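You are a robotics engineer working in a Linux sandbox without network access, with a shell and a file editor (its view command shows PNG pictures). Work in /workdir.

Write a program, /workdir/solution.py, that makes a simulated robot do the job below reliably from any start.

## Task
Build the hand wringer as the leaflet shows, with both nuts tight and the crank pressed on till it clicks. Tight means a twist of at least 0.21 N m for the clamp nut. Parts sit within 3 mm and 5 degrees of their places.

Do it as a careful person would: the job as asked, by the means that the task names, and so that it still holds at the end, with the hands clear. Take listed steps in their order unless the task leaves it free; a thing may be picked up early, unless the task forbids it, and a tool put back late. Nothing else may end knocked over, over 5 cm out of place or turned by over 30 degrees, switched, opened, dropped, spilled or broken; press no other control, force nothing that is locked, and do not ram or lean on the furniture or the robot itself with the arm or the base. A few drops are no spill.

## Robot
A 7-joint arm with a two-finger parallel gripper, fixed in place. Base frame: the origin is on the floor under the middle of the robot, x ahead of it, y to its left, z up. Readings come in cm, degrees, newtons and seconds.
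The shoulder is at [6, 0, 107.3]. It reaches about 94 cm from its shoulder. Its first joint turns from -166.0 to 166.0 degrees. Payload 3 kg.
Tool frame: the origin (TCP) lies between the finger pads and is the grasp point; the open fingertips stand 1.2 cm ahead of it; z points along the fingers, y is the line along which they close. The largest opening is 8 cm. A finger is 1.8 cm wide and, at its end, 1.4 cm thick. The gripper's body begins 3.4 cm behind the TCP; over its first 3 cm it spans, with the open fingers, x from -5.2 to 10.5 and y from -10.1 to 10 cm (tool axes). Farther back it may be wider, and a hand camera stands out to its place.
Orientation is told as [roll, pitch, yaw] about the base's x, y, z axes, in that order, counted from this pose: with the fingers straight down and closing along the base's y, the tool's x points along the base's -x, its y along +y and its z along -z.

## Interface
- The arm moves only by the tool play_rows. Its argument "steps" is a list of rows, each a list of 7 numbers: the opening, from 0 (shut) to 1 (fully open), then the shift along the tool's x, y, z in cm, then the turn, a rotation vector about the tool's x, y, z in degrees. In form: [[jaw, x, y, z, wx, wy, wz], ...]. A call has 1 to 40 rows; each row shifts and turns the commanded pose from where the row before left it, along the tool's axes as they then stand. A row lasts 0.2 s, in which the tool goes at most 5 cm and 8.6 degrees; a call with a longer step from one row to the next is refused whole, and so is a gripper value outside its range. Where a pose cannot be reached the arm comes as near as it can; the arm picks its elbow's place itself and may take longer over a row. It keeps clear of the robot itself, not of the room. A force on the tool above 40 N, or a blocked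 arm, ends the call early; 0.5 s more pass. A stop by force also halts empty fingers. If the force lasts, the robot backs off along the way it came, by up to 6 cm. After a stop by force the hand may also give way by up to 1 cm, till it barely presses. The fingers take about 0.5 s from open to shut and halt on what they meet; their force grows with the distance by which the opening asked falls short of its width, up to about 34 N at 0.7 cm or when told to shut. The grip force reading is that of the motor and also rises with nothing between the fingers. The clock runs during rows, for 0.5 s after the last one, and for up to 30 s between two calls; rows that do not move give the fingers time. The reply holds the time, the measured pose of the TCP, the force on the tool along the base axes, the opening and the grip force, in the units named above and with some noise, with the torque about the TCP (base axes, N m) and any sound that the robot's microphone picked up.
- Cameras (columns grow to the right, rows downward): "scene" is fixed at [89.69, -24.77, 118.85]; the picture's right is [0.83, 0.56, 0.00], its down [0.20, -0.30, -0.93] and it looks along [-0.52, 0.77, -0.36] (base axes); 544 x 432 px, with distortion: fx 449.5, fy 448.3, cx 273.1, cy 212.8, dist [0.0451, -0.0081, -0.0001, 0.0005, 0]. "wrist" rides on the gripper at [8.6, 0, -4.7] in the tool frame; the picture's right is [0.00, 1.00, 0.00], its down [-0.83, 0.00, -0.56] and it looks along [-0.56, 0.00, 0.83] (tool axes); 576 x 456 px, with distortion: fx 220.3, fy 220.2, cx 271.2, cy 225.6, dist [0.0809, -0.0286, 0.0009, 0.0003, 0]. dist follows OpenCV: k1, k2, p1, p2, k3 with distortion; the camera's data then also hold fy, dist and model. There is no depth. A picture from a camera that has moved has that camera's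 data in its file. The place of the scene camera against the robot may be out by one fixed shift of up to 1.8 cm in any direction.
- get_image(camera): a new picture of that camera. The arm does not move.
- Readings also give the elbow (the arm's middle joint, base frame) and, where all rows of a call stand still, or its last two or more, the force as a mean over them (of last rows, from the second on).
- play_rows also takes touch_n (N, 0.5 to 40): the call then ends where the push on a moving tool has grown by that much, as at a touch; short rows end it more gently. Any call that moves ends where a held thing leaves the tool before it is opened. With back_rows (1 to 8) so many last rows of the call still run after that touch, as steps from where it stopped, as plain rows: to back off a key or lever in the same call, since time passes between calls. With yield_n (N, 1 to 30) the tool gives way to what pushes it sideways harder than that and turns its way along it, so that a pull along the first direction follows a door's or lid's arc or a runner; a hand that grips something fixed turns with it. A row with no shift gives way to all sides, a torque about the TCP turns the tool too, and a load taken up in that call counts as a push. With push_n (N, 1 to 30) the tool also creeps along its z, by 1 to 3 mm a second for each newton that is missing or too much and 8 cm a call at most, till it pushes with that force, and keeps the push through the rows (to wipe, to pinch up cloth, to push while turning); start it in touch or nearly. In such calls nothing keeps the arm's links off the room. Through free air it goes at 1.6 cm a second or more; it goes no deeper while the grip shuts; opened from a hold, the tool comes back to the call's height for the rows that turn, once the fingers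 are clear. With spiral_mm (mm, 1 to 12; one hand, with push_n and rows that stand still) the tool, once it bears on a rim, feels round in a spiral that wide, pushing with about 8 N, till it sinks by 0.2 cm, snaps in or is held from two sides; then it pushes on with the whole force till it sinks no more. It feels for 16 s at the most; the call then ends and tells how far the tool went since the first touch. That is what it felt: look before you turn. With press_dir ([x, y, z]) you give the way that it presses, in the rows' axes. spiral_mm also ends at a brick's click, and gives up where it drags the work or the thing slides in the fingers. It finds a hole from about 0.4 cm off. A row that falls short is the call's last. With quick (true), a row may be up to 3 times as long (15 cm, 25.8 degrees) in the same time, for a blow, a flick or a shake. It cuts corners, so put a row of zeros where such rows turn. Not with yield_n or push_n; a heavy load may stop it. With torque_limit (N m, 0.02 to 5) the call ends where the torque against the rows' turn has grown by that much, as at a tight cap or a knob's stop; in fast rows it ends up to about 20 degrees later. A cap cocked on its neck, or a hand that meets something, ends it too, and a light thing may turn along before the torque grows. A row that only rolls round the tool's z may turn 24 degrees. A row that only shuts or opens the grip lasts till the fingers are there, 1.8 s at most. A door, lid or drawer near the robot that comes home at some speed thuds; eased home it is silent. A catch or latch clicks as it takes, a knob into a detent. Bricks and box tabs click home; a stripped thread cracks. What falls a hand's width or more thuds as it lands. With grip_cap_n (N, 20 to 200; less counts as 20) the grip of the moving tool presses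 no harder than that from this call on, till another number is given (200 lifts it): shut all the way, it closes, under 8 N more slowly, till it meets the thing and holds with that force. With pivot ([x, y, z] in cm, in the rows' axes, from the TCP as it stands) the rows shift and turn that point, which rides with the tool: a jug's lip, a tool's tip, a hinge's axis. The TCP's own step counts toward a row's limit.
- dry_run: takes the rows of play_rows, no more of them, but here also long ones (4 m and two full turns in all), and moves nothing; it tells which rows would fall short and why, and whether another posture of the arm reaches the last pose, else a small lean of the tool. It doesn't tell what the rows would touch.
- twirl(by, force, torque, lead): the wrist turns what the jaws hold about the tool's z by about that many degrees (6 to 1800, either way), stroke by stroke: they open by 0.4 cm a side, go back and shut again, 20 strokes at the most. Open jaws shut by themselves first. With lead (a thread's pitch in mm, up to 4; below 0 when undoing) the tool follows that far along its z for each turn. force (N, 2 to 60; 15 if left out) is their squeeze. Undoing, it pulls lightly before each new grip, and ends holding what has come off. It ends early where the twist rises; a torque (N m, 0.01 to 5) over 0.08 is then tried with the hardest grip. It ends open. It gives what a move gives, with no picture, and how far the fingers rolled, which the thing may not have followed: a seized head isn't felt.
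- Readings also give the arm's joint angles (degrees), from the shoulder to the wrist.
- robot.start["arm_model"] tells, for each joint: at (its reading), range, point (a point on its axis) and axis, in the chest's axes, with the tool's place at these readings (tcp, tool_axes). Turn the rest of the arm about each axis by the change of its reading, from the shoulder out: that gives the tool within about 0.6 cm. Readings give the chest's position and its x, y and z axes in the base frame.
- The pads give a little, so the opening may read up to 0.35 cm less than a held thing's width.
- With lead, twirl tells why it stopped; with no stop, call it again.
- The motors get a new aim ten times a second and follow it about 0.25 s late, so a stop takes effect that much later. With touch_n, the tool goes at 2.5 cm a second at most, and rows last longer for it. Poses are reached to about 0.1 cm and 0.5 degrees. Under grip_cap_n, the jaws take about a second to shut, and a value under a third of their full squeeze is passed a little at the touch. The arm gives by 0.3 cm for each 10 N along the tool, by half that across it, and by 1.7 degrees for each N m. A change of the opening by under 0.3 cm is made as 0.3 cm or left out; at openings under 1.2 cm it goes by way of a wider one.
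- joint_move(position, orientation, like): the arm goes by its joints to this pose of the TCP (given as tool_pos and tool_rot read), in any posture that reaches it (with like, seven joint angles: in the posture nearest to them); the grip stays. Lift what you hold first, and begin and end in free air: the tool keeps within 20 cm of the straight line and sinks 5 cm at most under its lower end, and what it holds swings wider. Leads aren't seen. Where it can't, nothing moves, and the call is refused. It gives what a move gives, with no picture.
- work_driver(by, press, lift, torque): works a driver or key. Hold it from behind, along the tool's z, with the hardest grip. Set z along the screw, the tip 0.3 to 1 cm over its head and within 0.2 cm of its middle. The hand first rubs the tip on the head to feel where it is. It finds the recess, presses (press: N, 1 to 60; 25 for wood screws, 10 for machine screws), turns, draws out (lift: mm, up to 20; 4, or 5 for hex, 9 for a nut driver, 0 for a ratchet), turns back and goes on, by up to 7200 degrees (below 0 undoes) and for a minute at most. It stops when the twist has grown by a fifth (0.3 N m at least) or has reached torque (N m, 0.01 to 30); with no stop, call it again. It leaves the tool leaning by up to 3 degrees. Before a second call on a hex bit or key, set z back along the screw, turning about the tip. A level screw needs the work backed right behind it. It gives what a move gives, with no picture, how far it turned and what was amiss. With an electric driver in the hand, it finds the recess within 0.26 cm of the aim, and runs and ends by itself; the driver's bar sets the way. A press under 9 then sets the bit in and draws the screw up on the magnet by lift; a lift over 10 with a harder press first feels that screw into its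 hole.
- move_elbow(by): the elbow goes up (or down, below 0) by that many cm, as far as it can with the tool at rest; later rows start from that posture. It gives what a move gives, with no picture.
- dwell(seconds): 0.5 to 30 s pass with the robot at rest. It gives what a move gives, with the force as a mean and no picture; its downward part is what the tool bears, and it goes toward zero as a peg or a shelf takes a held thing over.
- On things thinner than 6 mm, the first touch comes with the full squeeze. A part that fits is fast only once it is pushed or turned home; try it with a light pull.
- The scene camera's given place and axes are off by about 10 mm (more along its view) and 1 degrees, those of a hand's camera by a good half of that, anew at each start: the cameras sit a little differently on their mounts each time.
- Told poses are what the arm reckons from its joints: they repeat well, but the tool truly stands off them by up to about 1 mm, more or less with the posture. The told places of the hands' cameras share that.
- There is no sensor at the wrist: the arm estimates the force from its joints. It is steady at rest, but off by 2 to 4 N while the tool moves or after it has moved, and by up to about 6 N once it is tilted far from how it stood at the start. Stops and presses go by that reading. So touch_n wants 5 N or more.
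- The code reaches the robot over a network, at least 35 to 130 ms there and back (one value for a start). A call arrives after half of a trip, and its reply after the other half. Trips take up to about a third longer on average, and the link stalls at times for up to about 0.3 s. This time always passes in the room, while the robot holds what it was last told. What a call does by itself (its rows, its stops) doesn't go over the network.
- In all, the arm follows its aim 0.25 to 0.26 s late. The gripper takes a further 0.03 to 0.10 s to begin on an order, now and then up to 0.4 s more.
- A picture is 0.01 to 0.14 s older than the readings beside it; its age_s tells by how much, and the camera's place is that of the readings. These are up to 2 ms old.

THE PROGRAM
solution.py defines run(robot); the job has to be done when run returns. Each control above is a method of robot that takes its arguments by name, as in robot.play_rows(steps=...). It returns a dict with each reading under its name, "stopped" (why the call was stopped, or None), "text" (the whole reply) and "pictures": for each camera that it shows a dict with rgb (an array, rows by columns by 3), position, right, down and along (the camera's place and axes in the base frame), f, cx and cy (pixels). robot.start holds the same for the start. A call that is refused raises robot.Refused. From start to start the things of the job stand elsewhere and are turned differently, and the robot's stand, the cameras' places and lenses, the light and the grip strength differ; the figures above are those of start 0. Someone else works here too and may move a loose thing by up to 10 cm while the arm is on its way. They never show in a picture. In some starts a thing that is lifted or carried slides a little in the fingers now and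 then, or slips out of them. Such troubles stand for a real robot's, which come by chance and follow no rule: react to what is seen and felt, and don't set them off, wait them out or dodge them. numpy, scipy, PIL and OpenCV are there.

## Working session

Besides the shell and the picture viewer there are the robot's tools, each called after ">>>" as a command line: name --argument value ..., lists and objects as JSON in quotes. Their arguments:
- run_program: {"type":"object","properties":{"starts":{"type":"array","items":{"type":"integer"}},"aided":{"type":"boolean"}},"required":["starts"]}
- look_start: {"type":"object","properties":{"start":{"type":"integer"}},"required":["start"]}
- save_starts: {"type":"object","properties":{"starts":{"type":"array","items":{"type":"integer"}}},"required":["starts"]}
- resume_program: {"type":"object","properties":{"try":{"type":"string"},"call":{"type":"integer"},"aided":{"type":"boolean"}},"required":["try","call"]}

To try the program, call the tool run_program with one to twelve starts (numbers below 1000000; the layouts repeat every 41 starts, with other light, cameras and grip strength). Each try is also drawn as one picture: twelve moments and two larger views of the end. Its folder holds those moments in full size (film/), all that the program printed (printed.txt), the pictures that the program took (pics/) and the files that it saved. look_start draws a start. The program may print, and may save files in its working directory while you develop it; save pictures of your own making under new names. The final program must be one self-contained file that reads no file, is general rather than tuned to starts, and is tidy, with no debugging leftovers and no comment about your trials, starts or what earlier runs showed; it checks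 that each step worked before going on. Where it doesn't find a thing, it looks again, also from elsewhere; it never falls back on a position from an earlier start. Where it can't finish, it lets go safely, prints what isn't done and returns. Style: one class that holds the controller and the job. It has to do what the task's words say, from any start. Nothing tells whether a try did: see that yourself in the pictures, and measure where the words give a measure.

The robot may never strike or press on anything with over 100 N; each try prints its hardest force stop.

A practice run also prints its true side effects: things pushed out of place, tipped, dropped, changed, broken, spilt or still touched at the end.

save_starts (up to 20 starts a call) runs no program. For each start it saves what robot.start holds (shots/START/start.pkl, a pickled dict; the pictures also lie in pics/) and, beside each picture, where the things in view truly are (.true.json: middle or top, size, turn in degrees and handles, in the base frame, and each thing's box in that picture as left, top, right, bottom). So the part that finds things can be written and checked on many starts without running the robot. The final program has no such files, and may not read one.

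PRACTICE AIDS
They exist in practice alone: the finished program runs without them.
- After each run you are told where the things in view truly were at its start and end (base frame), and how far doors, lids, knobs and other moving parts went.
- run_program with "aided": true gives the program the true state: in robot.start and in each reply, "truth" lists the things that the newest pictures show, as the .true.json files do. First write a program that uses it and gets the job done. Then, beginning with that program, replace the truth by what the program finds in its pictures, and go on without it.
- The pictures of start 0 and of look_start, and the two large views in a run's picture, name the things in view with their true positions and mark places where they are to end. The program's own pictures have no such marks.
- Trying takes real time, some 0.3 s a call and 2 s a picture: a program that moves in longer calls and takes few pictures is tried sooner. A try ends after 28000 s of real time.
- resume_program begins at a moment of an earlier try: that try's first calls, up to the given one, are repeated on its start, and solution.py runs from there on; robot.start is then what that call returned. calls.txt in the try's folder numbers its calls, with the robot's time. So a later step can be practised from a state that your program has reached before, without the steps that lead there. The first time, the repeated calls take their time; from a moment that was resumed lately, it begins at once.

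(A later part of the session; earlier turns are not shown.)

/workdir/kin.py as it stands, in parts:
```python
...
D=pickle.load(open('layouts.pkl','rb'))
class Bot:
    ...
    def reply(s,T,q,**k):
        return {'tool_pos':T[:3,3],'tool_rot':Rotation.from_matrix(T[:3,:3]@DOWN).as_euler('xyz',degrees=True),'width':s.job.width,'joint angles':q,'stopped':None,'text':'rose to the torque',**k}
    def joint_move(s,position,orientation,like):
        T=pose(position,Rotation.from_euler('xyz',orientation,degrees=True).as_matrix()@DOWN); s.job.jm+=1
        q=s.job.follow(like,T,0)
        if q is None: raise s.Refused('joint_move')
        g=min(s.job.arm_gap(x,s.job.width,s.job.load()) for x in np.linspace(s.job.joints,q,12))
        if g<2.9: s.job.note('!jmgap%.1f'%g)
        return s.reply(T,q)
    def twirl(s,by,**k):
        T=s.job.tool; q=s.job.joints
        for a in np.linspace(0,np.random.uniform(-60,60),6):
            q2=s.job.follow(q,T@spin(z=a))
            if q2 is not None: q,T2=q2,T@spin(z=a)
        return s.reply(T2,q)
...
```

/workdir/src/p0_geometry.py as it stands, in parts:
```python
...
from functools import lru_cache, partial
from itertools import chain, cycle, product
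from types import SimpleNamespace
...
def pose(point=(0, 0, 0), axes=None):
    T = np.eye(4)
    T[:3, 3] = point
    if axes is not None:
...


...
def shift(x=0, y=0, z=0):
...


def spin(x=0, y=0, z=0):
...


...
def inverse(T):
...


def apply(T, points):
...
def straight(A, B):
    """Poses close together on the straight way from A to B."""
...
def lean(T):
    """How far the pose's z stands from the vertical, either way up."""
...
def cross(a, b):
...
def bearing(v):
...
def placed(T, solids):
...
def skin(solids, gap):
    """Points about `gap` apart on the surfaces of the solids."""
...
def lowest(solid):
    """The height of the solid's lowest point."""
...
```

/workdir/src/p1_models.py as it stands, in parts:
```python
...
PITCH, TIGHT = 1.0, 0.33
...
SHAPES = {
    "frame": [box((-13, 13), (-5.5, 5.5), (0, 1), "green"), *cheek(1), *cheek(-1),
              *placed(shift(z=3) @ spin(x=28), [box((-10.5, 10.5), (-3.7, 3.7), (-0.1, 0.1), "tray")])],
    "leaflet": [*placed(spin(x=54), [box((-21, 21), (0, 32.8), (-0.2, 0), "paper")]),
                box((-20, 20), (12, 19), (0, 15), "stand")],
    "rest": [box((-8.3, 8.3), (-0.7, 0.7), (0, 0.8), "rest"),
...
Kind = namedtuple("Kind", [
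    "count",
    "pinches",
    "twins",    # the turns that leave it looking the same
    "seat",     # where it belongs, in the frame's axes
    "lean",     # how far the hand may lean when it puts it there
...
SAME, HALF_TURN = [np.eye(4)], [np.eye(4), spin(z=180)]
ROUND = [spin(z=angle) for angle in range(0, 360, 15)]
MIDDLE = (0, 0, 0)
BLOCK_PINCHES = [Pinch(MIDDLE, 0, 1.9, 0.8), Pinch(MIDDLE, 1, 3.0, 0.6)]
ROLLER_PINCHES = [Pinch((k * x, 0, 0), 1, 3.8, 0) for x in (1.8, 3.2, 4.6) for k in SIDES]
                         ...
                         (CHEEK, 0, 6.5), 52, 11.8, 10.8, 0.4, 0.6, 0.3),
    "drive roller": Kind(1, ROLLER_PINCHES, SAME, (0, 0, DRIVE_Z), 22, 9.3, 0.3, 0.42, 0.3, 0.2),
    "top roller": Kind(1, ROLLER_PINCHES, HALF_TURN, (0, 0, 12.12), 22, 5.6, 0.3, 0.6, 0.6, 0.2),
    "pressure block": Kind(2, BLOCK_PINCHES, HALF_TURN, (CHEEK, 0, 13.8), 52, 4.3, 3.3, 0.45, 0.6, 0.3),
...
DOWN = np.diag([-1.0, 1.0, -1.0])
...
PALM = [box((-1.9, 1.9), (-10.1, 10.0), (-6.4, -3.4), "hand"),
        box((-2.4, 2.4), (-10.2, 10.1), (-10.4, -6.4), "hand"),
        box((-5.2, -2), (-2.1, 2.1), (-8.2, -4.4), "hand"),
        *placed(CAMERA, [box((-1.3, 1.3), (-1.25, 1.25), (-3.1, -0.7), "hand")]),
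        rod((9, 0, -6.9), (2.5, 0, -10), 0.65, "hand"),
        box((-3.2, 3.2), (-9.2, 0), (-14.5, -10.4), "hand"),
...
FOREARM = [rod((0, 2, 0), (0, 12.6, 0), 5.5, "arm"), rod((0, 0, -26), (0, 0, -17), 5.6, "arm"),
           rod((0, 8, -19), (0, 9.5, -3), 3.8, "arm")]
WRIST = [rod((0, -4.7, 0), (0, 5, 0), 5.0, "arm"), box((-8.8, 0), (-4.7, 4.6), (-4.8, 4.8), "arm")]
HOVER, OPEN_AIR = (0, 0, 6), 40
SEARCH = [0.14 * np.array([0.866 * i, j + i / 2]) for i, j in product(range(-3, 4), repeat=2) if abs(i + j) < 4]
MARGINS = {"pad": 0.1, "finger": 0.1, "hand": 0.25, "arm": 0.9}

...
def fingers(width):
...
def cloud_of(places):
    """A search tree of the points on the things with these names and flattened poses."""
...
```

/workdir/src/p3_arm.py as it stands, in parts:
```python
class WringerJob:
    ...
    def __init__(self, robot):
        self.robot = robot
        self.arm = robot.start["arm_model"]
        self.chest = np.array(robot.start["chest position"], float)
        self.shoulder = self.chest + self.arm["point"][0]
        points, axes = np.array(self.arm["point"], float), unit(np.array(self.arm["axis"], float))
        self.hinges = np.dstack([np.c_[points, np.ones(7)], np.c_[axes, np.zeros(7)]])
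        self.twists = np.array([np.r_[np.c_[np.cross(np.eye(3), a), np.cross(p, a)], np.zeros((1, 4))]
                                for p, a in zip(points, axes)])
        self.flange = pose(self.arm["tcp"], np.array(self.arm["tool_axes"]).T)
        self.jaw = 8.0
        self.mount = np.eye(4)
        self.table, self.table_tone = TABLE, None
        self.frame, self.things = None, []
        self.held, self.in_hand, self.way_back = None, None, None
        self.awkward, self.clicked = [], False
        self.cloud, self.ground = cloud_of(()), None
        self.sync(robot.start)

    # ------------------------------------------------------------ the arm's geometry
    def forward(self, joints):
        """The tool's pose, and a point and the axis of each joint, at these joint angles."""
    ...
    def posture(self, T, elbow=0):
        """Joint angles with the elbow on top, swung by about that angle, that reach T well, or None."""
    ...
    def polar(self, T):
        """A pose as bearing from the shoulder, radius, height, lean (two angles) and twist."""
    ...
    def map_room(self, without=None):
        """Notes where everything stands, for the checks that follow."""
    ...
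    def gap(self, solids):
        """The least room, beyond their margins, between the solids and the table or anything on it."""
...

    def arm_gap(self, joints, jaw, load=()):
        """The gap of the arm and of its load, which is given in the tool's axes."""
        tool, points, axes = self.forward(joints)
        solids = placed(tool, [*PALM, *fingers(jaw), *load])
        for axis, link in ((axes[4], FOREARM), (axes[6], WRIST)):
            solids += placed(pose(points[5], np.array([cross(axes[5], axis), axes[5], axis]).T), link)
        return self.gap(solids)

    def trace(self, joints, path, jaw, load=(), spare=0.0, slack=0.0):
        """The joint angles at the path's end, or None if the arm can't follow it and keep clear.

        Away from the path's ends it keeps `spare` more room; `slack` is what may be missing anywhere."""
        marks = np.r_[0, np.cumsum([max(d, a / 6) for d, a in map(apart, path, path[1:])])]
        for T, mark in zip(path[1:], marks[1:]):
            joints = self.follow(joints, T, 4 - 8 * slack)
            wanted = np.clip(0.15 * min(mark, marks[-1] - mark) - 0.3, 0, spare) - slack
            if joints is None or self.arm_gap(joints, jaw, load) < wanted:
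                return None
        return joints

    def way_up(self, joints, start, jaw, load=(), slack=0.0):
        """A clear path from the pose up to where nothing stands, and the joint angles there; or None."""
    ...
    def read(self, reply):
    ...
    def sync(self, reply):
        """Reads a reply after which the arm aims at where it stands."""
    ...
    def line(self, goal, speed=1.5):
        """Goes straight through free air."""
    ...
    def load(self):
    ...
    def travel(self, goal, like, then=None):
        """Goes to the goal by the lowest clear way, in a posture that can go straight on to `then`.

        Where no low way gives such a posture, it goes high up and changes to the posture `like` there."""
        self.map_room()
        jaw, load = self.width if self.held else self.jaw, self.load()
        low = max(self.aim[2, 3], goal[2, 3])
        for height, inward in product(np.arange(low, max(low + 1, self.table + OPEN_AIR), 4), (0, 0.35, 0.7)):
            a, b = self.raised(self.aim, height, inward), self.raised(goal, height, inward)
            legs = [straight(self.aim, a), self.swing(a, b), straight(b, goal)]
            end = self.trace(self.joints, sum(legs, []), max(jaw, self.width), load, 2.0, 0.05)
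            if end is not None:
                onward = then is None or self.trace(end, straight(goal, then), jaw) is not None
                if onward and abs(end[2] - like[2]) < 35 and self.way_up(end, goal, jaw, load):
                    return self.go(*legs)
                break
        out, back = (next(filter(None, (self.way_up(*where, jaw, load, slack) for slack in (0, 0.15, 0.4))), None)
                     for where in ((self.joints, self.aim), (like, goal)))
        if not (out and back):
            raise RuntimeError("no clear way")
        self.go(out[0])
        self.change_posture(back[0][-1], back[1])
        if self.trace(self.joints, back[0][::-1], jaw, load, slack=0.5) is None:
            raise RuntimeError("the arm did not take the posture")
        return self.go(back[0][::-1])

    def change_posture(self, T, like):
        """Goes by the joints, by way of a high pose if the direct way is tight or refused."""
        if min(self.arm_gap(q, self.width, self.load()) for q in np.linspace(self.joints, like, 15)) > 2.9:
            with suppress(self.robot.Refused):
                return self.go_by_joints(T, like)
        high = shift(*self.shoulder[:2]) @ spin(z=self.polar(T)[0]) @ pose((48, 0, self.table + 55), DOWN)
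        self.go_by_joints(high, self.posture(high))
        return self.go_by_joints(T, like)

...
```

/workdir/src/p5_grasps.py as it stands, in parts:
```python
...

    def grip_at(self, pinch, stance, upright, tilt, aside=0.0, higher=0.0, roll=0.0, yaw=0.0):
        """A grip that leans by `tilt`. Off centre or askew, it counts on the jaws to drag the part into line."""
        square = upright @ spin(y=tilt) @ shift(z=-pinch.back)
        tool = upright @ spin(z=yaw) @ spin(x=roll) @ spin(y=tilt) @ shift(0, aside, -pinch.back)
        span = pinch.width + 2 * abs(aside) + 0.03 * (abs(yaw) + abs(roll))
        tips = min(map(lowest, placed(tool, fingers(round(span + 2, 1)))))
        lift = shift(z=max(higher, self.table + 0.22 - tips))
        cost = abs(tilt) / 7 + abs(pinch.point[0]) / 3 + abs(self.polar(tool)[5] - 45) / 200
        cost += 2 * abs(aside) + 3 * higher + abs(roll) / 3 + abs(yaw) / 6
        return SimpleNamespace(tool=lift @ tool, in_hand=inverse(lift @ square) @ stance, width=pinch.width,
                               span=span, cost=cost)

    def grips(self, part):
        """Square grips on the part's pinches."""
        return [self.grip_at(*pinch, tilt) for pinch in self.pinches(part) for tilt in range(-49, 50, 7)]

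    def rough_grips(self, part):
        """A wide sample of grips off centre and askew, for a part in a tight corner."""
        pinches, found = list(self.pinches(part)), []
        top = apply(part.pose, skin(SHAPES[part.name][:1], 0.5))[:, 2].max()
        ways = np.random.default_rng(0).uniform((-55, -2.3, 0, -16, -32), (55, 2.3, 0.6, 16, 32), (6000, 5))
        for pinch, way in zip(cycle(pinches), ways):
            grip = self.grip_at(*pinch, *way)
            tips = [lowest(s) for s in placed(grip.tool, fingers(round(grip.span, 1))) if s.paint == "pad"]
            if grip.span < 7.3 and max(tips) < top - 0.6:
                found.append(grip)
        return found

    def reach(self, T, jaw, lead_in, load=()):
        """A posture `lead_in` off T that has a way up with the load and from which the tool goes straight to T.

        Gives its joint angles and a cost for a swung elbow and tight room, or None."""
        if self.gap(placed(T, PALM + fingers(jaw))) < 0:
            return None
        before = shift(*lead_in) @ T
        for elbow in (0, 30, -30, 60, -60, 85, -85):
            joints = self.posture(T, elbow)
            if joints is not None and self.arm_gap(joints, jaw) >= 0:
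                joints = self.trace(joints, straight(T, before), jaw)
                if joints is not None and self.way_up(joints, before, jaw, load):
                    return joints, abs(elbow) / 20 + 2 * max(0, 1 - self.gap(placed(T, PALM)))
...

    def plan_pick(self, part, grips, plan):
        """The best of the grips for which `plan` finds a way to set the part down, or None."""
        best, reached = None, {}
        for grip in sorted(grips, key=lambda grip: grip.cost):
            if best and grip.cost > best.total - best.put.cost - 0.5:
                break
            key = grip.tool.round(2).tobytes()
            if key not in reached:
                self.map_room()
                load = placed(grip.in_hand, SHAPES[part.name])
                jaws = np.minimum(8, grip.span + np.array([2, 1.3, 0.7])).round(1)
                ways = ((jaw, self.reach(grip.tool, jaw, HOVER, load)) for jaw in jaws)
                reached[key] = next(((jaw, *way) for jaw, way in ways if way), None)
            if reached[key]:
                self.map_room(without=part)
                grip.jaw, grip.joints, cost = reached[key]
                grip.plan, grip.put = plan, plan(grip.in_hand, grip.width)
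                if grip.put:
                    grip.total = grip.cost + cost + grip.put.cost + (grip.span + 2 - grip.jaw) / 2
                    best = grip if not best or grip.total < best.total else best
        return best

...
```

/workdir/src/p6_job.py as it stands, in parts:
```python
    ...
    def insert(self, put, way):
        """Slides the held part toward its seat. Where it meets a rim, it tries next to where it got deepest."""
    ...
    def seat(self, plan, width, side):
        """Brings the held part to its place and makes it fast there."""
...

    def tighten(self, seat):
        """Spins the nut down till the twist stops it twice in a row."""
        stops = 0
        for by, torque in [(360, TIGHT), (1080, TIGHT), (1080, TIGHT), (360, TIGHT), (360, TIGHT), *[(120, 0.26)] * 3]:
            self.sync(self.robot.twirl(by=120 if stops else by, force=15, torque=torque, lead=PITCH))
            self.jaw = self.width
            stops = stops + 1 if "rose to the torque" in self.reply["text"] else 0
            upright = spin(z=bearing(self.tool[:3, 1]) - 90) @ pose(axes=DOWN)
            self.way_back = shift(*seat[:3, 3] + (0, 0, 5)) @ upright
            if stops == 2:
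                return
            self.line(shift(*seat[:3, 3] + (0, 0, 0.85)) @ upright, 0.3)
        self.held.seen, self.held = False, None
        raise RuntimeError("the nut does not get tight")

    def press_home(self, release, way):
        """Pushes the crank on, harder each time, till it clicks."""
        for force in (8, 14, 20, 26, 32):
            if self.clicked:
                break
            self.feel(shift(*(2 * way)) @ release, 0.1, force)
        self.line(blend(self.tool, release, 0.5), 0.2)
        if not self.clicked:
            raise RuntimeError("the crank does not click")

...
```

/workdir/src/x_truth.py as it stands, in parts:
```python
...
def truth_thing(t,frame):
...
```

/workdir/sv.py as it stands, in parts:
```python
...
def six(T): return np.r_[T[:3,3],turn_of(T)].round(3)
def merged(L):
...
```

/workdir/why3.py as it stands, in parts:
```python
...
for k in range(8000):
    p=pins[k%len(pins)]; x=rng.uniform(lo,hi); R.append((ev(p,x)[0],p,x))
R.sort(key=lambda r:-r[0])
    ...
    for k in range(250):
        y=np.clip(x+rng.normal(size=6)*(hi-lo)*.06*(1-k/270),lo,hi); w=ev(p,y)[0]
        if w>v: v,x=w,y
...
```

>>> run_program --starts '[0,4,13,14,17,18]' --aided true

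```text
start 0: the program ran to its end; ended at 1097 s after 353 calls; force stops 0; side effects: none; picture: runs/030_start0/film.png
truly, at the start (base frame, cm): drive roller middle [35.8, 46.6, 76.7], turned -127.0 degrees; top roller middle [31.2, 42.1, 76.7], turned -127.0 degrees; bronze block middle [12.5, 55.7, 75.1], turned -146.0 degrees; pressure block middle [41.9, 70.9, 75.4], turned -85.0 degrees; pressure spring middle [60.1, 56.8, 75.2], turned 84.0 degrees; bronze block middle [47.9, 26.3, 75.1], turned -133.0 degrees; pressure block middle [55.3, 37.6, 75.4], turned 175.0 degrees; pressure spring middle [63.1, 42.2, 75.2], turned 177.0 degrees; wringer beam middle [11.9, 77.3, 74.6], turned -164.0 degrees; clamp nut middle [64.5, 50.3, 74.8], turned -39.0 degrees; clamp nut middle [70.5, 20.6, 74.8], turned 65.0 degrees; wringer crank middle [32.3, 68.0, 75.0], turned 34.0 degrees
truly, at the end (base frame, cm): drive roller middle [46.6, 52.5, 82.4], turned -135.0 degrees; top roller middle [46.0, 53.0, 86.1], turned 45.0 degrees; pressure block middle [53.7, 45.2, 88.3], turned -45.0 degrees; pressure spring middle [53.8, 45.2, 89.9], turned 128.0 degrees; bronze block middle [53.7, 45.2, 80.5], turned -45.0 degrees; pressure block middle [38.2, 60.8, 88.3], turned 135.0 degrees; pressure spring middle [38.2, 60.7, 89.9], turned 102.0 degrees; wringer beam middle [46.7, 53.8, 91.9], turned -45.0 degrees; clamp nut middle [39.7, 62.3, 93.3], turned 44.0 degrees; clamp nut middle [55.2, 46.7, 93.3], turned 75.0 degrees; wringer crank middle [57.2, 42.1, 79.6], turned 45.0 degrees
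bronze block: the grip missed
The wringer is built.

start 4: the program ran to its end; ended at 1521 s after 522 calls; force stops 0; side effects: none; picture: runs/030_start4/film.png
truly, at the start (base frame, cm): drive roller middle [62.4, 8.0, 76.7], turned 169.0 degrees; top roller middle [56.2, 10.0, 76.7], turned 169.0 degrees; bronze block middle [69.5, 33.2, 75.1], turned 116.0 degrees; pressure block middle [55.7, 39.9, 75.4], turned 16.0 degrees; pressure spring middle [80.1, -5.6, 75.2], turned -109.0 degrees; bronze block middle [54.9, -8.2, 75.1], turned -162.0 degrees; pressure block middle [56.2, -13.3, 75.4], turned -60.0 degrees; pressure spring middle [70.8, -3.2, 75.2], turned 164.0 degrees; wringer beam middle [74.1, 46.6, 74.6], turned -172.0 degrees; clamp nut middle [85.8, -6.9, 74.8], turned -56.0 degrees; clamp nut middle [87.9, 19.6, 74.8], turned -79.0 degrees; wringer crank middle [83.5, 32.5, 75.0], turned -32.0 degrees
truly, at the end (base frame, cm): drive roller middle [75.0, 14.1, 82.4], turned -180.0 degrees; top roller middle [75.0, 15.1, 86.1], turned -180.0 degrees; bronze block middle [75.0, 26.0, 80.5], turned -90.0 degrees; pressure block middle [75.0, 26.0, 88.4], turned 90.0 degrees; pressure spring middle [75.0, 25.9, 90.0], turned -3.0 degrees; bronze block middle [75.0, 3.9, 80.5], turned -90.0 degrees; pressure block middle [75.0, 3.9, 88.3], turned 90.0 degrees; pressure spring middle [75.0, 4.0, 89.9], turned -106.0 degrees; wringer beam middle [76.0, 15.1, 91.9], turned -90.0 degrees; clamp nut middle [77.1, 26.0, 93.3], turned 35.0 degrees; clamp nut middle [77.1, 4.0, 93.3], turned -107.0 degrees; wringer crank middle [61.5, 33.0, 75.0], turned -60.0 degrees
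nut: not found
nut: not found
nut: not found
nut: not found
Stopped: gave up on the nut. Not fitted: nut, crank.

start 13: the program ran to its end; ended at 260 s after 129 calls; force stops 0; side effects: wr upper is still touched; picture: runs/030_start13/film.png
truly, at the start (base frame, cm): drive roller middle [40.9, -0.5, 76.7], turned -177.0 degrees; top roller middle [34.4, 0.0, 76.7], turned -177.0 degrees; bronze block middle [35.4, 26.8, 75.1], turned -140.0 degrees; pressure block middle [42.1, 45.4, 75.4], turned 47.0 degrees; pressure spring middle [32.9, -25.7, 75.2], turned 17.0 degrees; bronze block middle [47.0, -4.7, 75.1], turned 169.0 degrees; pressure block middle [43.6, -18.2, 75.4], turned -46.0 degrees; pressure spring middle [60.8, -14.9, 75.2], turned -147.0 degrees; wringer beam middle [64.6, 37.5, 74.6], turned -3.0 degrees; clamp nut middle [50.1, -16.6, 74.8], turned -89.0 degrees; clamp nut middle [58.5, -26.6, 74.8], turned 139.0 degrees; wringer crank middle [56.7, 27.2, 75.0], turned -4.0 degrees
truly, at the end (base frame, cm): drive roller middle [55.0, 4.1, 82.4], turned 180.0 degrees; top roller middle [48.5, -0.8, 114.1], turned -175.0 degrees; bronze block middle [55.0, -6.0, 80.5], turned -90.0 degrees; pressure block middle [42.1, 45.4, 75.4], turned 47.0 degrees; pressure spring middle [32.9, -25.7, 75.2], turned 17.0 degrees; bronze block middle [55.0, 16.0, 80.5], turned 90.0 degrees; pressure block middle [43.6, -18.2, 75.4], turned -46.0 degrees; pressure spring middle [60.8, -14.9, 75.2], turned -147.0 degrees; wringer beam middle [64.6, 37.5, 74.6], turned -3.0 degrees; clamp nut middle [50.1, -16.6, 74.8], turned -89.0 degrees; clamp nut middle [58.5, -26.6, 74.8], turned 139.0 degrees; wringer crank middle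 [56.7, 27.2, 75.0], turned -4.0 degrees; roller rest middle [37.4, 0.2, 74.7], turned -87.0 degrees
top roller: it found no way there; nothing moved
top roller: it found no way there; nothing moved
top roller: it found no way there; nothing moved
top roller: it found no way there; nothing moved
Stopped: gave up on the top roller. Not fitted: top roller, pressure block, pressure block, spring, spring, be

start 14: the program ran to its end; ended at 1228 s after 413 calls; force stops 0; side effects: none; picture: runs/030_start14/film.png
truly, at the start (base frame, cm): drive roller middle [32.1, 49.3, 76.7], turned -134.0 degrees; top roller middle [27.0, 45.4, 76.7], turned -134.0 degrees; bronze block middle [24.8, 69.7, 75.1], turned -42.0 degrees; pressure block middle [22.1, 77.0, 75.4], turned -64.0 degrees; pressure spring middle [45.9, 67.3, 75.2], turned 141.0 degrees; bronze block middle [60.5, 24.3, 75.1], turned -151.0 degrees; pressure block middle [44.8, 37.0, 75.4], turned 48.0 degrees; pressure spring middle [43.1, 29.1, 75.2], turned -22.0 degrees; wringer beam middle [8.4, 78.1, 74.6], turned -32.0 degrees; clamp nut middle [71.6, 55.8, 74.8], turned -45.0 degrees; clamp nut middle [53.5, 40.1, 74.8], turned -132.0 degrees; wringer crank middle [32.6, 79.0, 75.0], turned 26.0 degrees; roller rest middle [29.1, 47.5, 74.7], turned -44.0 degrees
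truly, at the end (base frame, cm): drive roller middle [39.5, 59.5, 82.4], turned -135.0 degrees; top roller middle [38.9, 60.1, 86.1], turned 45.0 degrees; bronze block middle [46.6, 52.3, 80.5], turned -45.0 degrees; pressure block middle [46.7, 52.3, 88.3], turned -45.0 degrees; pressure spring middle [31.1, 67.9, 89.9], turned 164.0 degrees; bronze block middle [31.0, 67.9, 80.5], turned 135.0 degrees; pressure block middle [31.1, 67.9, 88.3], turned -45.0 degrees; pressure spring middle [46.7, 52.3, 89.9], turned 114.0 degrees; wringer beam middle [39.7, 60.8, 91.9], turned -45.0 degrees; clamp nut middle [32.6, 69.4, 93.3], turned -55.0 degrees; clamp nut middle [48.2, 53.8, 93.3], turned -145.0 degrees; wringer crank middle [50.0, 49.1, 79.6], turned 46.0 degrees
pressure block: the part is not where it lay
The wringer is built.

start 17: the program ran to its end; ended at 1078 s after 339 calls; force stops 0; side effects: none; picture: runs/030_start17/film.png
truly, at the start (base frame, cm): drive roller middle [32.4, 44.9, 76.7], turned -133.0 degrees; top roller middle [27.3, 40.8, 76.7], turned -133.0 degrees; bronze block middle [45.1, 66.9, 75.1], turned 96.0 degrees; pressure block middle [28.3, 81.3, 75.4], turned 142.0 degrees; pressure spring middle [41.6, 47.6, 75.2], turned 57.0 degrees; bronze block middle [45.6, 42.5, 75.1], turned 105.0 degrees; pressure block middle [49.2, 32.9, 75.4], turned -10.0 degrees; pressure spring middle [62.2, 44.7, 75.2], turned -99.0 degrees; wringer beam middle [10.6, 74.8, 74.6], turned 67.0 degrees; clamp nut middle [55.3, 39.2, 74.8], turned 68.0 degrees; clamp nut middle [78.1, 37.1, 74.8], turned -109.0 degrees; wringer crank middle [30.2, 71.4, 75.0], turned 34.0 degrees
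truly, at the end (base frame, cm): drive roller middle [43.0, 56.0, 82.4], turned -135.0 degrees; top roller middle [42.4, 56.5, 86.1], turned 45.0 degrees; bronze block middle [50.2, 48.8, 80.5], turned -45.0 degrees; pressure block middle [50.2, 48.8, 88.4], turned -45.0 degrees; pressure spring middle [50.3, 48.7, 90.0], turned -119.0 degrees; bronze block middle [34.6, 64.4, 80.5], turned -45.0 degrees; pressure block middle [34.6, 64.3, 88.3], turned 135.0 degrees; pressure spring middle [34.6, 64.3, 89.9], turned -66.0 degrees; wringer beam middle [43.1, 57.3, 91.9], turned -45.0 degrees; clamp nut middle [51.7, 50.3, 93.3], turned 57.0 degrees; clamp nut middle [36.1, 65.8, 93.3], turned 24.0 degrees; wringer crank middle [53.6, 45.6, 79.6], turned 46.0 degrees; wringer leaflet middle [65.9, 70.8, 87.3], turned -45.0 degrees
The wringer is built.

start 18: the program ran to its end; ended at 604 s after 153 calls; force stops 0; side effects: none; picture: runs/030_start18/film.png
truly, at the start (base frame, cm): drive roller middle [62.1, -1.9, 76.7], turned -173.0 degrees; top roller middle [55.7, -1.8, 76.7], turned -173.0 degrees; bronze block middle [71.0, 38.4, 75.1], turned 38.0 degrees; pressure block middle [62.6, 22.4, 75.4], turned 128.0 degrees; pressure spring middle [56.2, -18.9, 75.2], turned 20.0 degrees; bronze block middle [78.8, -21.8, 75.1], turned 15.0 degrees; pressure block middle [54.4, -23.2, 75.4], turned 57.0 degrees; pressure spring middle [84.0, -11.7, 75.2], turned -33.0 degrees; wringer beam middle [82.5, 31.2, 74.6], turned 1.0 degrees; clamp nut middle [85.2, -1.4, 74.8], turned 81.0 degrees; clamp nut middle [63.6, -19.6, 74.8], turned -112.0 degrees; wringer crank middle [76.8, 20.3, 75.0], turned 36.0 degrees; roller rest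 middle [58.7, -1.5, 74.7], turned -83.0 degrees
truly, at the end (base frame, cm): drive roller middle [75.0, -0.9, 82.4], turned 180.0 degrees; top roller middle [75.1, 0.0, 86.1], turned -180.0 degrees; bronze block middle [75.0, -11.0, 80.5], turned -90.0 degrees; pressure block middle [75.0, -11.0, 88.3], turned 90.0 degrees; pressure spring middle [75.0, -11.0, 89.9], turned 169.0 degrees; pressure block middle [75.0, 11.0, 88.3], turned -90.0 degrees; pressure spring middle [84.0, -11.7, 75.2], turned -33.0 degrees; wringer beam middle [82.5, 31.2, 74.6], turned 1.0 degrees; clamp nut middle [56.9, 16.1, 74.8], turned -108.0 degrees; clamp nut middle [63.6, -19.6, 74.8], turned -112.0 degrees; wringer crank middle [76.8, 20.3, 75.0], turned 36.0 degrees; roller rest middle [58.6, -1.5, 74.7], turned -83.0 degrees; wringer leaflet middle [102.7, 3.4, 87.3], turned -90.0 degrees
spring: no way to take it
spring: no way to take it
spring: no way to take it
spring: no way to take it
Stopped: gave up on the spring. Not fitted: spring, beam, nut, nut, crank.
```

```bash
cd /workdir; grep -n "STEP nut" -A200 runs/030_start4/log.txt | grep -v "fit \|hold w" | cut -c1-230 | tail -42; echo; tail -25 runs/030_start13/log.txt | cut -c1-250; echo; grep -v "  " runs/030_start18/log.txt | cut -c1-200 | head -24
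```

```text
114:[223 507] STEP nut call 223
115-[223 507] take nut [-14.  -18.    0.8] lean 0 w 3.0 jaw 5.0 q3 0 plan_seating cpu 70
121-[235 534]   touch 6 at [11.04  2.09 20.67] F [-0.4 -1.6  1.1]
122-[238 538]   touch 6 at [11.05  2.04 20.04] F [-0.1 -1.5 -0.7]
123-  #239 twirl {'by': 360, 'force': 15, 'torque': 0.33, 'lead': 1.0} t 566.0 p [77.08, 4.01, 94.67] [0.0, 0.3, 29.5] F [-1.2, -0.9, -0.8] M [0.2, 0.11, -0.04] w 4.44 0.1 q [11, 36, -10, 85, 6, 60, -30] fingers rolled: 360.0 stro
124-  #241 twirl {'by': 1080, 'force': 15, 'torque': 0.33, 'lead': 1.0} t 629.5 p [77.1, 4.02, 93.85] [0.3, -0.5, -111.2] F [-0.4, -1.6, -1.8] M [0.15, 0.17, -0.09] w 4.48 0.1 q [20, 38, -21, 85, 14, 59, 107] fingers rolled: 1040.
125-  #243 twirl {'by': 1080, 'force': 15, 'torque': 0.33, 'lead': 1.0} t 704.0 p [77.1, 4.02, 93.89] [0.0, -0.7, 87.5] F [-0.5, -1.3, -1.9] M [0.3, -0.03, -0.11] w 4.44 0.0 q [-9, 37, 15, 85, -10, 59, -79] fingers rolled: 748.0 s
126-  #245 twirl {'by': 120, 'force': 15, 'torque': 0.33, 'lead': 1.0} t 716.3 p [77.08, 3.99, 94.14] [0.0, -0.3, 85.1] F [-1.0, 0.5, -2.2] M [-0.02, 0.13, 0.02] w 4.48 0.0 q [-8, 37, 15, 85, -10, 59, -77] fingers rolled: 1.0 stro
127-[248 719]   painted 1961 0.95
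128-[248 719]   seated truth-seat [-0.02  0.04 -0.  ] tilt0
129:[248 719] STEP nut call 248
130-[248 719] take nut [21.8 10.7  0.8] lean 21 w 3.0 jaw 5.0 q3 31 plan_setting_down cpu 78
136-[265 762] take nut [26.  -8.   0.8] lean 0 w 3.0 jaw 5.0 q3 0 plan_seating cpu 79
142-[277 785]   touch 6 at [-11.02   2.07  20.59] F [ 1.1 -1.3  0.2]
143-[280 790]   touch 6 at [-10.97   2.01  19.92] F [-1.2 -1.4 -0.1]
144-  #281 twirl {'by': 360, 'force': 15, 'torque': 0.33, 'lead': 1.0} t 817.1 p [77.07, 26.0, 94.56] [0.0, 0.1, 29.7] F [-0.7, 1.0, -0.5] M [-0.16, 0.31, -0.26] w 4.48 0.1 q [24, 46, -6, 68, 5, 66, -12] fingers rolled: 360.0 stro
145-  #283 twirl {'by': 1080, 'force': 15, 'torque': 0.33, 'lead': 1.0} t 879.9 p [77.11, 25.98, 93.97] [0.1, 0.7, -90.8] F [0.3, 0.5, 0.0] M [-0.07, 0.07, -0.13] w 4.48 0.1 q [30, 47, -15, 69, 12, 65, 105] fingers rolled: 1020.0 
146-  #285 twirl {'by': 1080, 'force': 15, 'torque': 0.33, 'lead': 1.0} t 950.0 p [77.12, 26.0, 93.96] [0.3, 0.6, 28.4] F [-2.1, -0.8, -1.0] M [0.08, 0.05, 0.13] w 4.48 0.0 q [16, 47, 6, 67, -5, 67, -6] fingers rolled: 830.0 strok
147-  #287 twirl {'by': 360, 'force': 15, 'torque': 0.33, 'lead': 1.0} t 962.5 p [77.14, 26.0, 94.13] [0.0, -0.3, 21.4] F [-1.0, 0.4, -0.6] M [0.06, 0.1, -0.08] w 4.48 0.0 q [17, 46, 5, 69, -4, 65, 1] fingers rolled: 2.0 strokes: 
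148-  #289 twirl {'by': 120, 'force': 15, 'torque': 0.33, 'lead': 1.0} t 980.0 p [77.04, 25.98, 94.12] [-0.1, -0.2, 21.2] F [-0.7, -0.4, -2.0] M [0.11, 0.05, -0.09] w 4.48 0.1 q [16, 46, 5, 69, -4, 65, 1] fingers rolled: 120.0 str
149-  #291 twirl {'by': 120, 'force': 15, 'torque': 0.26, 'lead': 1.0} t 993.2 p [77.08, 25.98, 94.18] [0.0, 0.1, 19.6] F [-1.0, -0.3, -0.1] M [0.03, 0.15, 0.0] w 4.48 0.0 q [17, 46, 5, 68, -4, 66, 2] fingers rolled: 1.0 strokes: 
150-  #293 twirl {'by': 120, 'force': 15, 'torque': 0.26, 'lead': 1.0} t 1011.4 p [77.0, 26.0, 94.17] [0.0, 0.1, 20.1] F [-0.3, -0.5, -2.0] M [0.12, 0.21, 0.13] w 4.48 0.1 q [16, 46, 6, 68, -4, 66, 2] fingers rolled: 120.0 strokes
151-  #295 twirl {'by': 120, 'force': 15, 'torque': 0.26, 'lead': 1.0} t 1023.6 p [77.08, 26.0, 94.12] [0.0, 0.1, 19.2] F [-0.9, -0.9, -0.8] M [0.15, -0.02, -0.04] w 4.48 0.1 q [17, 46, 5, 68, -4, 66, 3] fingers rolled: 1.0 stroke
152-nut: the nut does not get tight
153-nut: not found
154-nut: not found
155-nut: not found
156-nut: not found
157-nut: not found
158-nut: not found
159-nut: not found
160-nut: not found
161-Stopped: gave up on the nut. Not fitted: nut, crank.

top roller: it found no way there; nothing moved
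[106 254]   fit check_hold 1 [ 0.    0.02 -0.09 -0.   -0.05  0.16] q0.97
[106 254]   hold w 3.72 truth-est (tool) [ 0.05  0.04 -0.07] tilt90
top roller: it found no way there; nothing moved
[108 255]   fit check_hold 1 [ 0.    0.02 -0.09 -0.   -0.05  0.16] q0.97
[108 255]   hold w 3.72 truth-est (tool) [ 0.05  0.04 -0.07] tilt90
top roller: it found no way there; nothing moved
[110 256]   fit check_hold 1 [-0.    0.02 -0.09 -0.   -0.06  0.16] q0.97
[110 256]   hold w 3.72 truth-est (tool) [ 0.05  0.04 -0.07] tilt90
top roller: it found no way there; nothing moved
[112 257]   fit check_hold 1 [ 0.    0.02 -0.09 -0.   -0.06  0.16] q0.97
[112 257]   hold w 3.72 truth-est (tool) [ 0.05  0.04 -0.07] tilt90
top roller: it found no way there; nothing moved
[114 258]   fit check_hold 1 [ 0.    0.02 -0.09 -0.   -0.06  0.16] q0.97
[114 258]   hold w 3.72 truth-est (tool) [ 0.05  0.04 -0.07] tilt90
top roller: it found no way there; nothing moved
[116 259]   fit check_hold 1 [ 0.    0.02 -0.09 -0.   -0.05  0.16] q0.97
[116 259]   hold w 3.72 truth-est (tool) [ 0.03  0.01 -0.09] tilt90
top roller: it found no way there; nothing moved
[117 259]   fit check_hold 1 [ 0.    0.02 -0.09 -0.   -0.06  0.16] q0.97
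[117 259]   hold w 3.72 truth-est (tool) [ 0.03  0.01 -0.09] tilt90
top roller: it found no way there; nothing moved
Stopped: gave up on the top roller. Not fitted: top roller, pressure block, pressure block, spring, spring, beam, nut, nut, crank.
[118 259]   fit check_hold 1 [ 0.    0.02 -0.09 -0.   -0.06  0.15] q0.97
[118 259]   hold w 3.72 truth-est (tool) [ 0.03  0.01 -0.09] tilt90

[12 22] awkward ['spring', 'nut'] cpu 33
[12 22] STEP bronze block call 12
[44 149] STEP bronze block call 44
[66 226] STEP drive roller call 66
[85 304] STEP top roller call 85
[103 378] STEP pressure block call 103
[121 443] STEP pressure block call 121
[137 508] STEP spring call 137
[152 571] STEP spring call 152
spring: no way to take it
spring: no way to take it
spring: no way to take it
spring: no way to take it
spring: no way to take it
spring: no way to take it
spring: no way to take it
spring: no way to take it
spring: no way to take it
spring: no way to take it
Stopped: gave up on the spring. Not fitted: spring, beam, nut, nut, crank.
```

```bash
cd /workdir && cut -c1-200 /tmp/k2.txt | grep '!\|FAIL'; wc -l /tmp/k2.txt
```

```text
13 ok    28s jm13 bro>(10,-8)r41 ROUGH6.8 top[l0 e-92] !jmgap2.8 spr[l0 e67] cra[l0 e-35]
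31 FAIL 175s jm2 pre[l1 e-62]>(9,12)r78 ROUGH6.9 !no_way_to_take_it@try_step (-12,12)r80
41 /tmp/k2.txt
```

```bash
cd /workdir && sed -n '124,126p;146,151p' runs/030_start4/log.txt | sed 's/.*fingers rolled/rolled/' | cut -c1-330; grep -h "twirl" runs/030_start{0,14,17}/log.txt | sed "s/ p \[.*fingers rolled/ rolled/; s/'force': 15, //; s/, 'lead': 1.0//" | cut -c1-150; grep -n "STEP top" -A9 runs/030_start13/log.txt | cut -c1-250
```

```text
rolled: 1040.0 strokes: 7 
rolled: 748.0 strokes: 8 stopped: the twist at the wrist rose to the torque asked for 
rolled: 1.0 strokes: 2 stopped: the twist at the wrist rose to the torque asked for 
rolled: 830.0 strokes: 7 
rolled: 2.0 strokes: 2 stopped: the twist at the wrist rose to the torque asked for 
rolled: 120.0 strokes: 3 
rolled: 1.0 strokes: 2 stopped: the twist at the wrist rose to the torque asked for 
rolled: 120.0 strokes: 3 
rolled: 1.0 strokes: 2 stopped: the twist at the wrist rose to the torque asked for 
  #258 twirl {'by': 360, 'torque': 0.33} t 586.4 rolled: 360.0 strokes: 4 
  #260 twirl {'by': 1080, 'torque': 0.33} t 651.0 rolled: 1040.0 strokes: 7 
  #262 twirl {'by': 1080, 'torque': 0.33} t 727.1 rolled: 764.0 strokes: 8 stopped: the twist at the wrist rose to the torque asked for 
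  #264 twirl {'by': 120, 'torque': 0.33} t 737.5 rolled: 120.0 strokes: 2 
  #266 twirl {'by': 360, 'torque': 0.33} t 763.6 rolled: 85.0 strokes: 3 stopped: the twist at the wrist rose to the torque asked for 
  #268 twirl {'by': 120, 'torque': 0.26} t 775.8 rolled: 1.0 strokes: 2 stopped: the twist at the wrist rose to the torque asked for 
  #306 twirl {'by': 360, 'torque': 0.33} t 869.4 rolled: 360.0 strokes: 4 
  #308 twirl {'by': 1080, 'torque': 0.33} t 931.9 rolled: 1010.0 strokes: 7 
  #310 twirl {'by': 1080, 'torque': 0.33} t 998.5 rolled: 800.0 strokes: 7 stopped: the twist at the wrist rose to the torque asked for 
  #312 twirl {'by': 120, 'torque': 0.33} t 1010.8 rolled: 1.0 strokes: 2 stopped: the twist at the wrist rose to the torque asked for 
  #315 twirl {'by': 360, 'torque': 0.33} t 666.5 rolled: 360.0 strokes: 4 
  #317 twirl {'by': 1080, 'torque': 0.33} t 732.1 rolled: 1050.0 strokes: 7 
  #319 twirl {'by': 1080, 'torque': 0.33} t 802.9 rolled: 774.0 strokes: 7 stopped: the twist at the wrist rose to the torque asked for 
  #321 twirl {'by': 120, 'torque': 0.33} t 812.6 rolled: 120.0 strokes: 2 
  #323 twirl {'by': 360, 'torque': 0.33} t 856.1 rolled: 239.0 strokes: 5 stopped: the twist at the wrist rose to the torque asked for 
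  #325 twirl {'by': 120, 'torque': 0.26} t 868.8 rolled: 1.0 strokes: 2 stopped: the twist at the wrist rose to the torque asked for 
  #366 twirl {'by': 360, 'torque': 0.33} t 966.4 rolled: 360.0 strokes: 4 
  #368 twirl {'by': 1080, 'torque': 0.33} t 1030.5 rolled: 1010.0 strokes: 7 
  #370 twirl {'by': 1080, 'torque': 0.33} t 1105.7 rolled: 800.0 strokes: 8 stopped: the twist at the wrist rose to the torque asked for 
  #372 twirl {'by': 120, 'torque': 0.33} t 1116.6 rolled: 120.0 strokes: 2 
  #374 twirl {'by': 360, 'torque': 0.33} t 1137.1 rolled: 1.0 strokes: 2 stopped: the twist at the wrist rose to the torque asked for 
  #376 twirl {'by': 120, 'torque': 0.26} t 1149.4 rolled: 1.0 strokes: 2 stopped: the twist at the wrist rose to the torque asked for 
  #254 twirl {'by': 360, 'torque': 0.33} t 561.3 rolled: 360.0 strokes: 4 
  #256 twirl {'by': 1080, 'torque': 0.33} t 625.3 rolled: 1030.0 strokes: 7 
  #258 twirl {'by': 1080, 'torque': 0.33} t 693.6 rolled: 749.0 strokes: 7 stopped: the twist at the wrist rose to the torque asked for 
  #260 twirl {'by': 120, 'torque': 0.33} t 720.9 rolled: 89.0 strokes: 4 stopped: the twist at the wrist rose to the torque asked for 
  #291 twirl {'by': 360, 'torque': 0.33} t 813.2 rolled: 360.0 strokes: 4 
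  #293 twirl {'by': 1080, 'torque': 0.33} t 878.9 rolled: 1020.0 strokes: 7 
  #295 twirl {'by': 1080, 'torque': 0.33} t 962.4 rolled: 863.0 strokes: 8 stopped: the twist at the wrist rose to the torque asked for 
  #297 twirl {'by': 120, 'torque': 0.33} t 975.2 rolled: 1.0 strokes: 2 stopped: the twist at the wrist rose to the torque asked for 
45:[89 220] STEP top roller call 89
46-[89 220] take top roller [  5.  -20.5   2.7] lean 0 w 3.8 jaw 5.8 q3 -92 plan_seating cpu 41
47-[95 239]   fit settle 1 [-0.02  0.01 -0.03 -0.   -0.   -0.11] q0.97
48-[95 239]   fit settle 2 [-0.   -0.02 -0.02 -0.   -0.    0.  ] q0.96
49-[100 247]   fit check_hold 1 [-0.    0.02 -0.08  0.    0.06  0.17] q0.97
50-[100 247]   hold w 3.72 truth-est (tool) [ 0.11  0.05 -0.07] tilt90
51-top roller: it found no way there; nothing moved
52-[102 252]   fit check_hold 1 [-0.    0.02 -0.09 -0.   -0.04  0.16] q0.97
53-[102 252]   hold w 3.72 truth-est (tool) [ 0.06  0.05 -0.06] tilt90
54-top roller: it found no way there; nothing moved
```

```bash
cd /workdir && python3 - <<'EOF'
p='src/p3_arm.py'; s=open(p).read()
a=s.index('    def arm_gap('); b=s.index('    def trace(')
s=s[:a]+'''    def body(self, joints, on_tool=()):
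        """The solids of the hand and the arm, with more that are given in the tool's axes."""
        tool, points, axes = self.forward(joints)
        solids = placed(tool, [*PALM, *on_tool])
        for axis, link in ((axes[4], FOREARM), (axes[6], WRIST)):
            solids += placed(pose(points[5], np.array([cross(axes[5], axis), axes[5], axis]).T), link)
        return solids

    def arm_gap(self, joints, jaw, load=()):
        return self.gap(self.body(joints, [*fingers(jaw), *load]))

'''+s[b:]
s=s.replace("self.change_posture(back[0][-1], back[1])","self.change_posture(back[1])")
a=s.index('    def change_posture(')
s=s[:a]+'''    def change_posture(self, joints):
        """Goes to these joint angles, by way of a high pose if the direct way is tight."""
        if min(self.arm_gap(q, self.width, self.load()) for q in np.linspace(self.joints, joints, 15)) < 2.9:
            high = shift(*self.shoulder[:2]) @ spin(z=self.polar(self.aim)[0]) @ pose((48, 0, self.table + 55), DOWN)
            self.go_by_joints(self.posture(high))
        self.go_by_joints(joints)

    def go_by_joints(self, joints, splits=3):
        """Where the robot refuses to go in one move, it goes in halves."""
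        T = self.forward(joints)[0]
        angles = Rotation.from_matrix(T[:3, :3] @ DOWN).as_euler("xyz", degrees=True)
        try:
            self.sync(self.robot.joint_move(position=T[:3, 3].tolist(), orientation=angles.tolist(),
                                            like=joints.tolist()))
        except self.robot.Refused:
            if not splits:
                raise
            self.go_by_joints((self.joints + joints) / 2, splits - 1)
            self.go_by_joints(joints, splits - 1)
'''
open(p,'w').write(s)

p='src/p5_grasps.py'; s=open(p).read()
a=s.index('    def grip_at('); b=s.index('    def plan_pick(')
s=s[:a]+'''    def grip_at(self, pinch, stance, upright, tilt, aside=0.0, higher=0.0, roll=0.0, yaw=0.0):
        """A grip that leans by `tilt`. Off centre or askew, it counts on the jaws to drag the part into line."""
        square = upright @ spin(y=tilt) @ shift(z=-pinch.back)
        tool = upright @ spin(z=yaw) @ spin(x=roll) @ spin(y=tilt) @ shift(0, aside, -pinch.back)
        span = round(pinch.width + 2 * abs(aside) + 0.03 * (abs(yaw) + abs(roll)), 1)
        tips = min(map(lowest, placed(tool, fingers(min(8, span + 2)))))
        lift = shift(z=max(higher, self.table + 0.22 - tips))
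        cost = lean(square) / 7 + abs(pinch.point[0]) / 3 + abs(self.polar(tool)[5] - 45) / 200
        cost += 2 * abs(aside) + 3 * higher + abs(roll) / 3 + abs(yaw) / 6
        return SimpleNamespace(tool=lift @ tool, in_hand=inverse(lift @ square) @ stance, width=pinch.width,
                               span=span, cost=cost, elbows=ELBOWS)

    def grips(self, part):
        """Square grips on the part's pinches."""
        return [self.grip_at(*pinch, tilt) for pinch in self.pinches(part) for tilt in range(-49, 50, 7)]

    def rough_grips(self, part):
        """Grips off centre and askew for a part in a tight corner, found by a random search for room."""
        top = apply(part.pose, skin(SHAPES[part.name][:1], 0.5))[:, 2].max()
        low, high = np.array([(-58, -2.3, 0, -20, -42, -90), (58, 2.3, 0.7, 20, 42, 90)])
        rng = np.random.default_rng(len(self.moved))
        self.map_room()

        def rated(pinch, way):
            grip = self.grip_at(*pinch, *way[:5])
            grip.pinch, grip.way, grip.elbows, grip.rating = pinch, way, way[5:], -9
            joints = self.posture(grip.tool, way[5])
            if joints is not None and grip.span < 7.3:
                jaws = placed(grip.tool, fingers(grip.span + 0.7))
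                bite = top - max(lowest(s) for s in jaws if s.paint == "pad")
                room = min(0.5, self.gap(self.body(joints)), 0.4 + self.gap(jaws), 3 * bite - 1.5)
                grip.rating = room - 0.02 * grip.cost - abs(way[5]) / 1000
                grip.cost += 10 * (0.5 - room)
            return grip

        pinches = list(self.pinches(part))
        pool = [rated(pinch, rng.uniform(low, high)) for pinch in islice(cycle(pinches), 4000 * bool(pinches))]
        pool = sorted(pool, key=lambda grip: -grip.rating)[:24]
        for spread in np.geomspace(0.1, 0.015, 200):
            trials = [rated(g.pinch, np.clip(rng.normal(g.way, spread * (high - low)), low, high)) for g in pool]
            pool = [max(pair, key=lambda grip: grip.rating) for pair in zip(pool, trials)]
        return pool

    def reach(self, T, jaw, lead_in, load=(), elbows=ELBOWS):
        """A posture `lead_in` off T that has a way up with the load and from which the tool goes straight to T.

        Gives its joint angles and a cost for a swung elbow and tight room, or None."""
        if self.gap(placed(T, PALM + fingers(jaw))) < 0:
            return None
        before = shift(*lead_in) @ T
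        for elbow in elbows:
            joints = self.posture(T, elbow)
            if joints is not None and self.arm_gap(joints, jaw) >= 0:
                joints = self.trace(joints, straight(T, before), jaw)
                if joints is not None and self.way_up(joints, before, jaw, load):
                    return joints, abs(elbow) / 20 + 2 * max(0, 1 - self.gap(placed(T, PALM)))
        return None

'''+s[b:]
s=s.replace("self.reach(grip.tool, jaw, HOVER, load))","self.reach(grip.tool, jaw, HOVER, load, grip.elbows))")
s=s.replace("np.random.default_rng(len(self.moved))","self.random")
s=s.replace("        rng = self.random\n","").replace("rng.uniform","self.random.uniform").replace("rng.normal","self.random.normal")
s=s.replace("""        pool = [rated(pinch, self.random.uniform(low, high)) for pinch in islice(cycle(pinches), 4000 * bool(pinches))]
""","""        pool = [rated(pinch, self.random.uniform(low, high)) for pinch in islice(cycle(pinches), 4000)]
""").replace("        pinches = list(self.pinches(part))\n        pool = [rated(pinch, self.random.uniform(low, high)) for pinch in islice(cycle(pinches), 4000)]","        pool = [rated(pinch, self.random.uniform(low, high)) for pinch in islice(cycle(self.pinches(part)), 4000)]")
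s=s.replace("""            trials = [rated(g.pinch, np.clip(self.random.normal(g.way, spread * (high - low)), low, high)) for g in pool]
""","""            trials = [rated(grip.pinch, np.clip(self.random.normal(grip.way, spread * (high - low)), low, high))
                      for grip in pool]
""")
open(p,'w').write(s)
p='src/p3_arm.py'; s=open(p).read()
s=s.replace("        self.cloud, self.ground = cloud_of(()), None\n","        self.cloud, self.ground = cloud_of(()), None\n        self.random = np.random.default_rng(0)\n")
open(p,'w').write(s)
p='src/p0_geometry.py'; s=open(p).read()
s=s.replace("import chain, cycle, product","import chain, cycle, islice, product")
open(p,'w').write(s)
p='src/p1_models.py'; s=open(p).read()
s=s.replace("HOVER, OPEN_AIR = (0, 0, 6), 40\n","HOVER, OPEN_AIR = (0, 0, 6), 40\nELBOWS = (0, 30, -30, 60, -60, 85, -85)\n")
s=s.replace("MIDDLE = (0, 0, 0)\n","ROLLED = [spin(x=angle) for angle in (0, 11, -11)]\nMIDDLE = (0, 0, 0)\n")
s=s.replace('Kind(1, ROLLER_PINCHES, SAME,','Kind(1, ROLLER_PINCHES, ROLLED,').replace('Kind(1, ROLLER_PINCHES, HALF_TURN, (0, 0, 12.12), 22, 5.6, 0.3, 0.6, 0.6, 0.2),','Kind(1, ROLLER_PINCHES, ROLLED + [spin(z=180) @ way for way in ROLLED],\n                       (0, 0, 12.12), 22, 5.6, 0.3, 0.6, 0.6, 0.2),')
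open(p,'w').write(s)

p='src/p6_job.py'; s=open(p).read()
a=s.index('    def tighten('); b=s.index('    def press_home(')
s=s[:a]+'''    def tighten(self, seat):
        """Spins the nut down till the twist stops it, and tries that once more. If it jams early, it comes off."""
        stops, turned = 0, 0
        for by in (360, 1080, 1080, 360, 360, 360, 360, 360):
            self.sync(self.robot.twirl(by=120 if stops else by, force=15, torque=TIGHT, lead=PITCH))
            stops += "rose to the torque" in self.reply["text"]
            turned += by
            upright = spin(z=bearing(self.tool[:3, 1]) - 90) @ pose(axes=DOWN)
            self.jaw, self.way_back = self.width, shift(*seat[:3, 3] + (0, 0, 5)) @ upright
            self.line(shift(*seat[:3, 3] + (0, 0, 0.85)) @ upright, 0.3)
            if stops == 2 or stops and turned < 2000:
                break
        if stops and turned > 2000:
            return
        self.sync(self.robot.twirl(by=-1800, force=30, lead=-PITCH))
        raise RuntimeError("the nut does not get tight")

'''+s[b:]
open(p,'w').write(s)
EOF
./mk.sh x_lib.py x_truth.py e_job.py;  python3 - <<'EOF'
import sys; sys.path.insert(0,'/workdir')
from sv import *
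import time
from kin import D,truth_thing
# keep the true leaflet poses that the runs showed
for run in glob.glob('runs/030_*'):
    n=int(run.split('start')[1]); L=load(run.split('/')[1]); m=merged(L)
    lf=[t for t in m if t['name']=='wringer leaflet']
    S,F,old=D[n]
    if lf and not any(t['name']=='wringer leaflet' for t in old): old.append(lf[0]); print(n,six(inverse(F)@truth_thing(lf[0],F).pose))
pickle.dump(D,open('layouts.pkl','wb'))
EOF
time python3 kin.py 18 31 13 4
```

```text
18 [-3.4  18.05  0.05  0.    0.    0.  ]
17 [ 6.535 17.011  0.05   0.     0.     0.   ]
13 [  6.079  17.472   0.05    0.      0.    -17.   ]
18 FAIL  43s jm10 spr[l40 e-6]>(12,9)r79 ROUGH16.6 nut[l7 e32]>(1,10)r79 bro[l7 e62] !the_nut_does_not_get_tight@tighten !the_nut_does_not_get_tight@tighten !not_found@try_step !not_found@try_step !not_found@try_step
31 FAIL  71s jm4 pre[l8 e-46]>(9,12)r78 ROUGH6.2 bro[l27 e4]>(-12,12)r80 ROUGH21.8 spr[l28 e-0] !the_nut_does_not_get_tight@tighten nut>(24,9)r77 !the_nut_does_not_get_tight@tighten !not_found@try_step !not_found@try_step !not_found@try_step
13 FAIL  37s jm10 bro>(10,-8)r41 ROUGH5.0 spr[l0 e67] !the_nut_does_not_get_tight@tighten !the_nut_does_not_get_tight@tighten !not_found@try_step !not_found@try_step !not_found@try_step
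 4 FAIL  58s jm9 nut[l26 e37]>(-5,13)r84 ROUGH8.0 cra[l35 e-30]>(-22,8)r85 bro>(-18,-6)r72 spr[l7 e33] !the_nut_does_not_get_tight@tighten nut[l21 e-1]>(22,11)r80 !the_nut_does_not_get_tight@tighten !not_found@try_step !not_found@try_step !not_found@try_step
real	2m9.256s
user	3m28.621s
sys	0m0.125s
```

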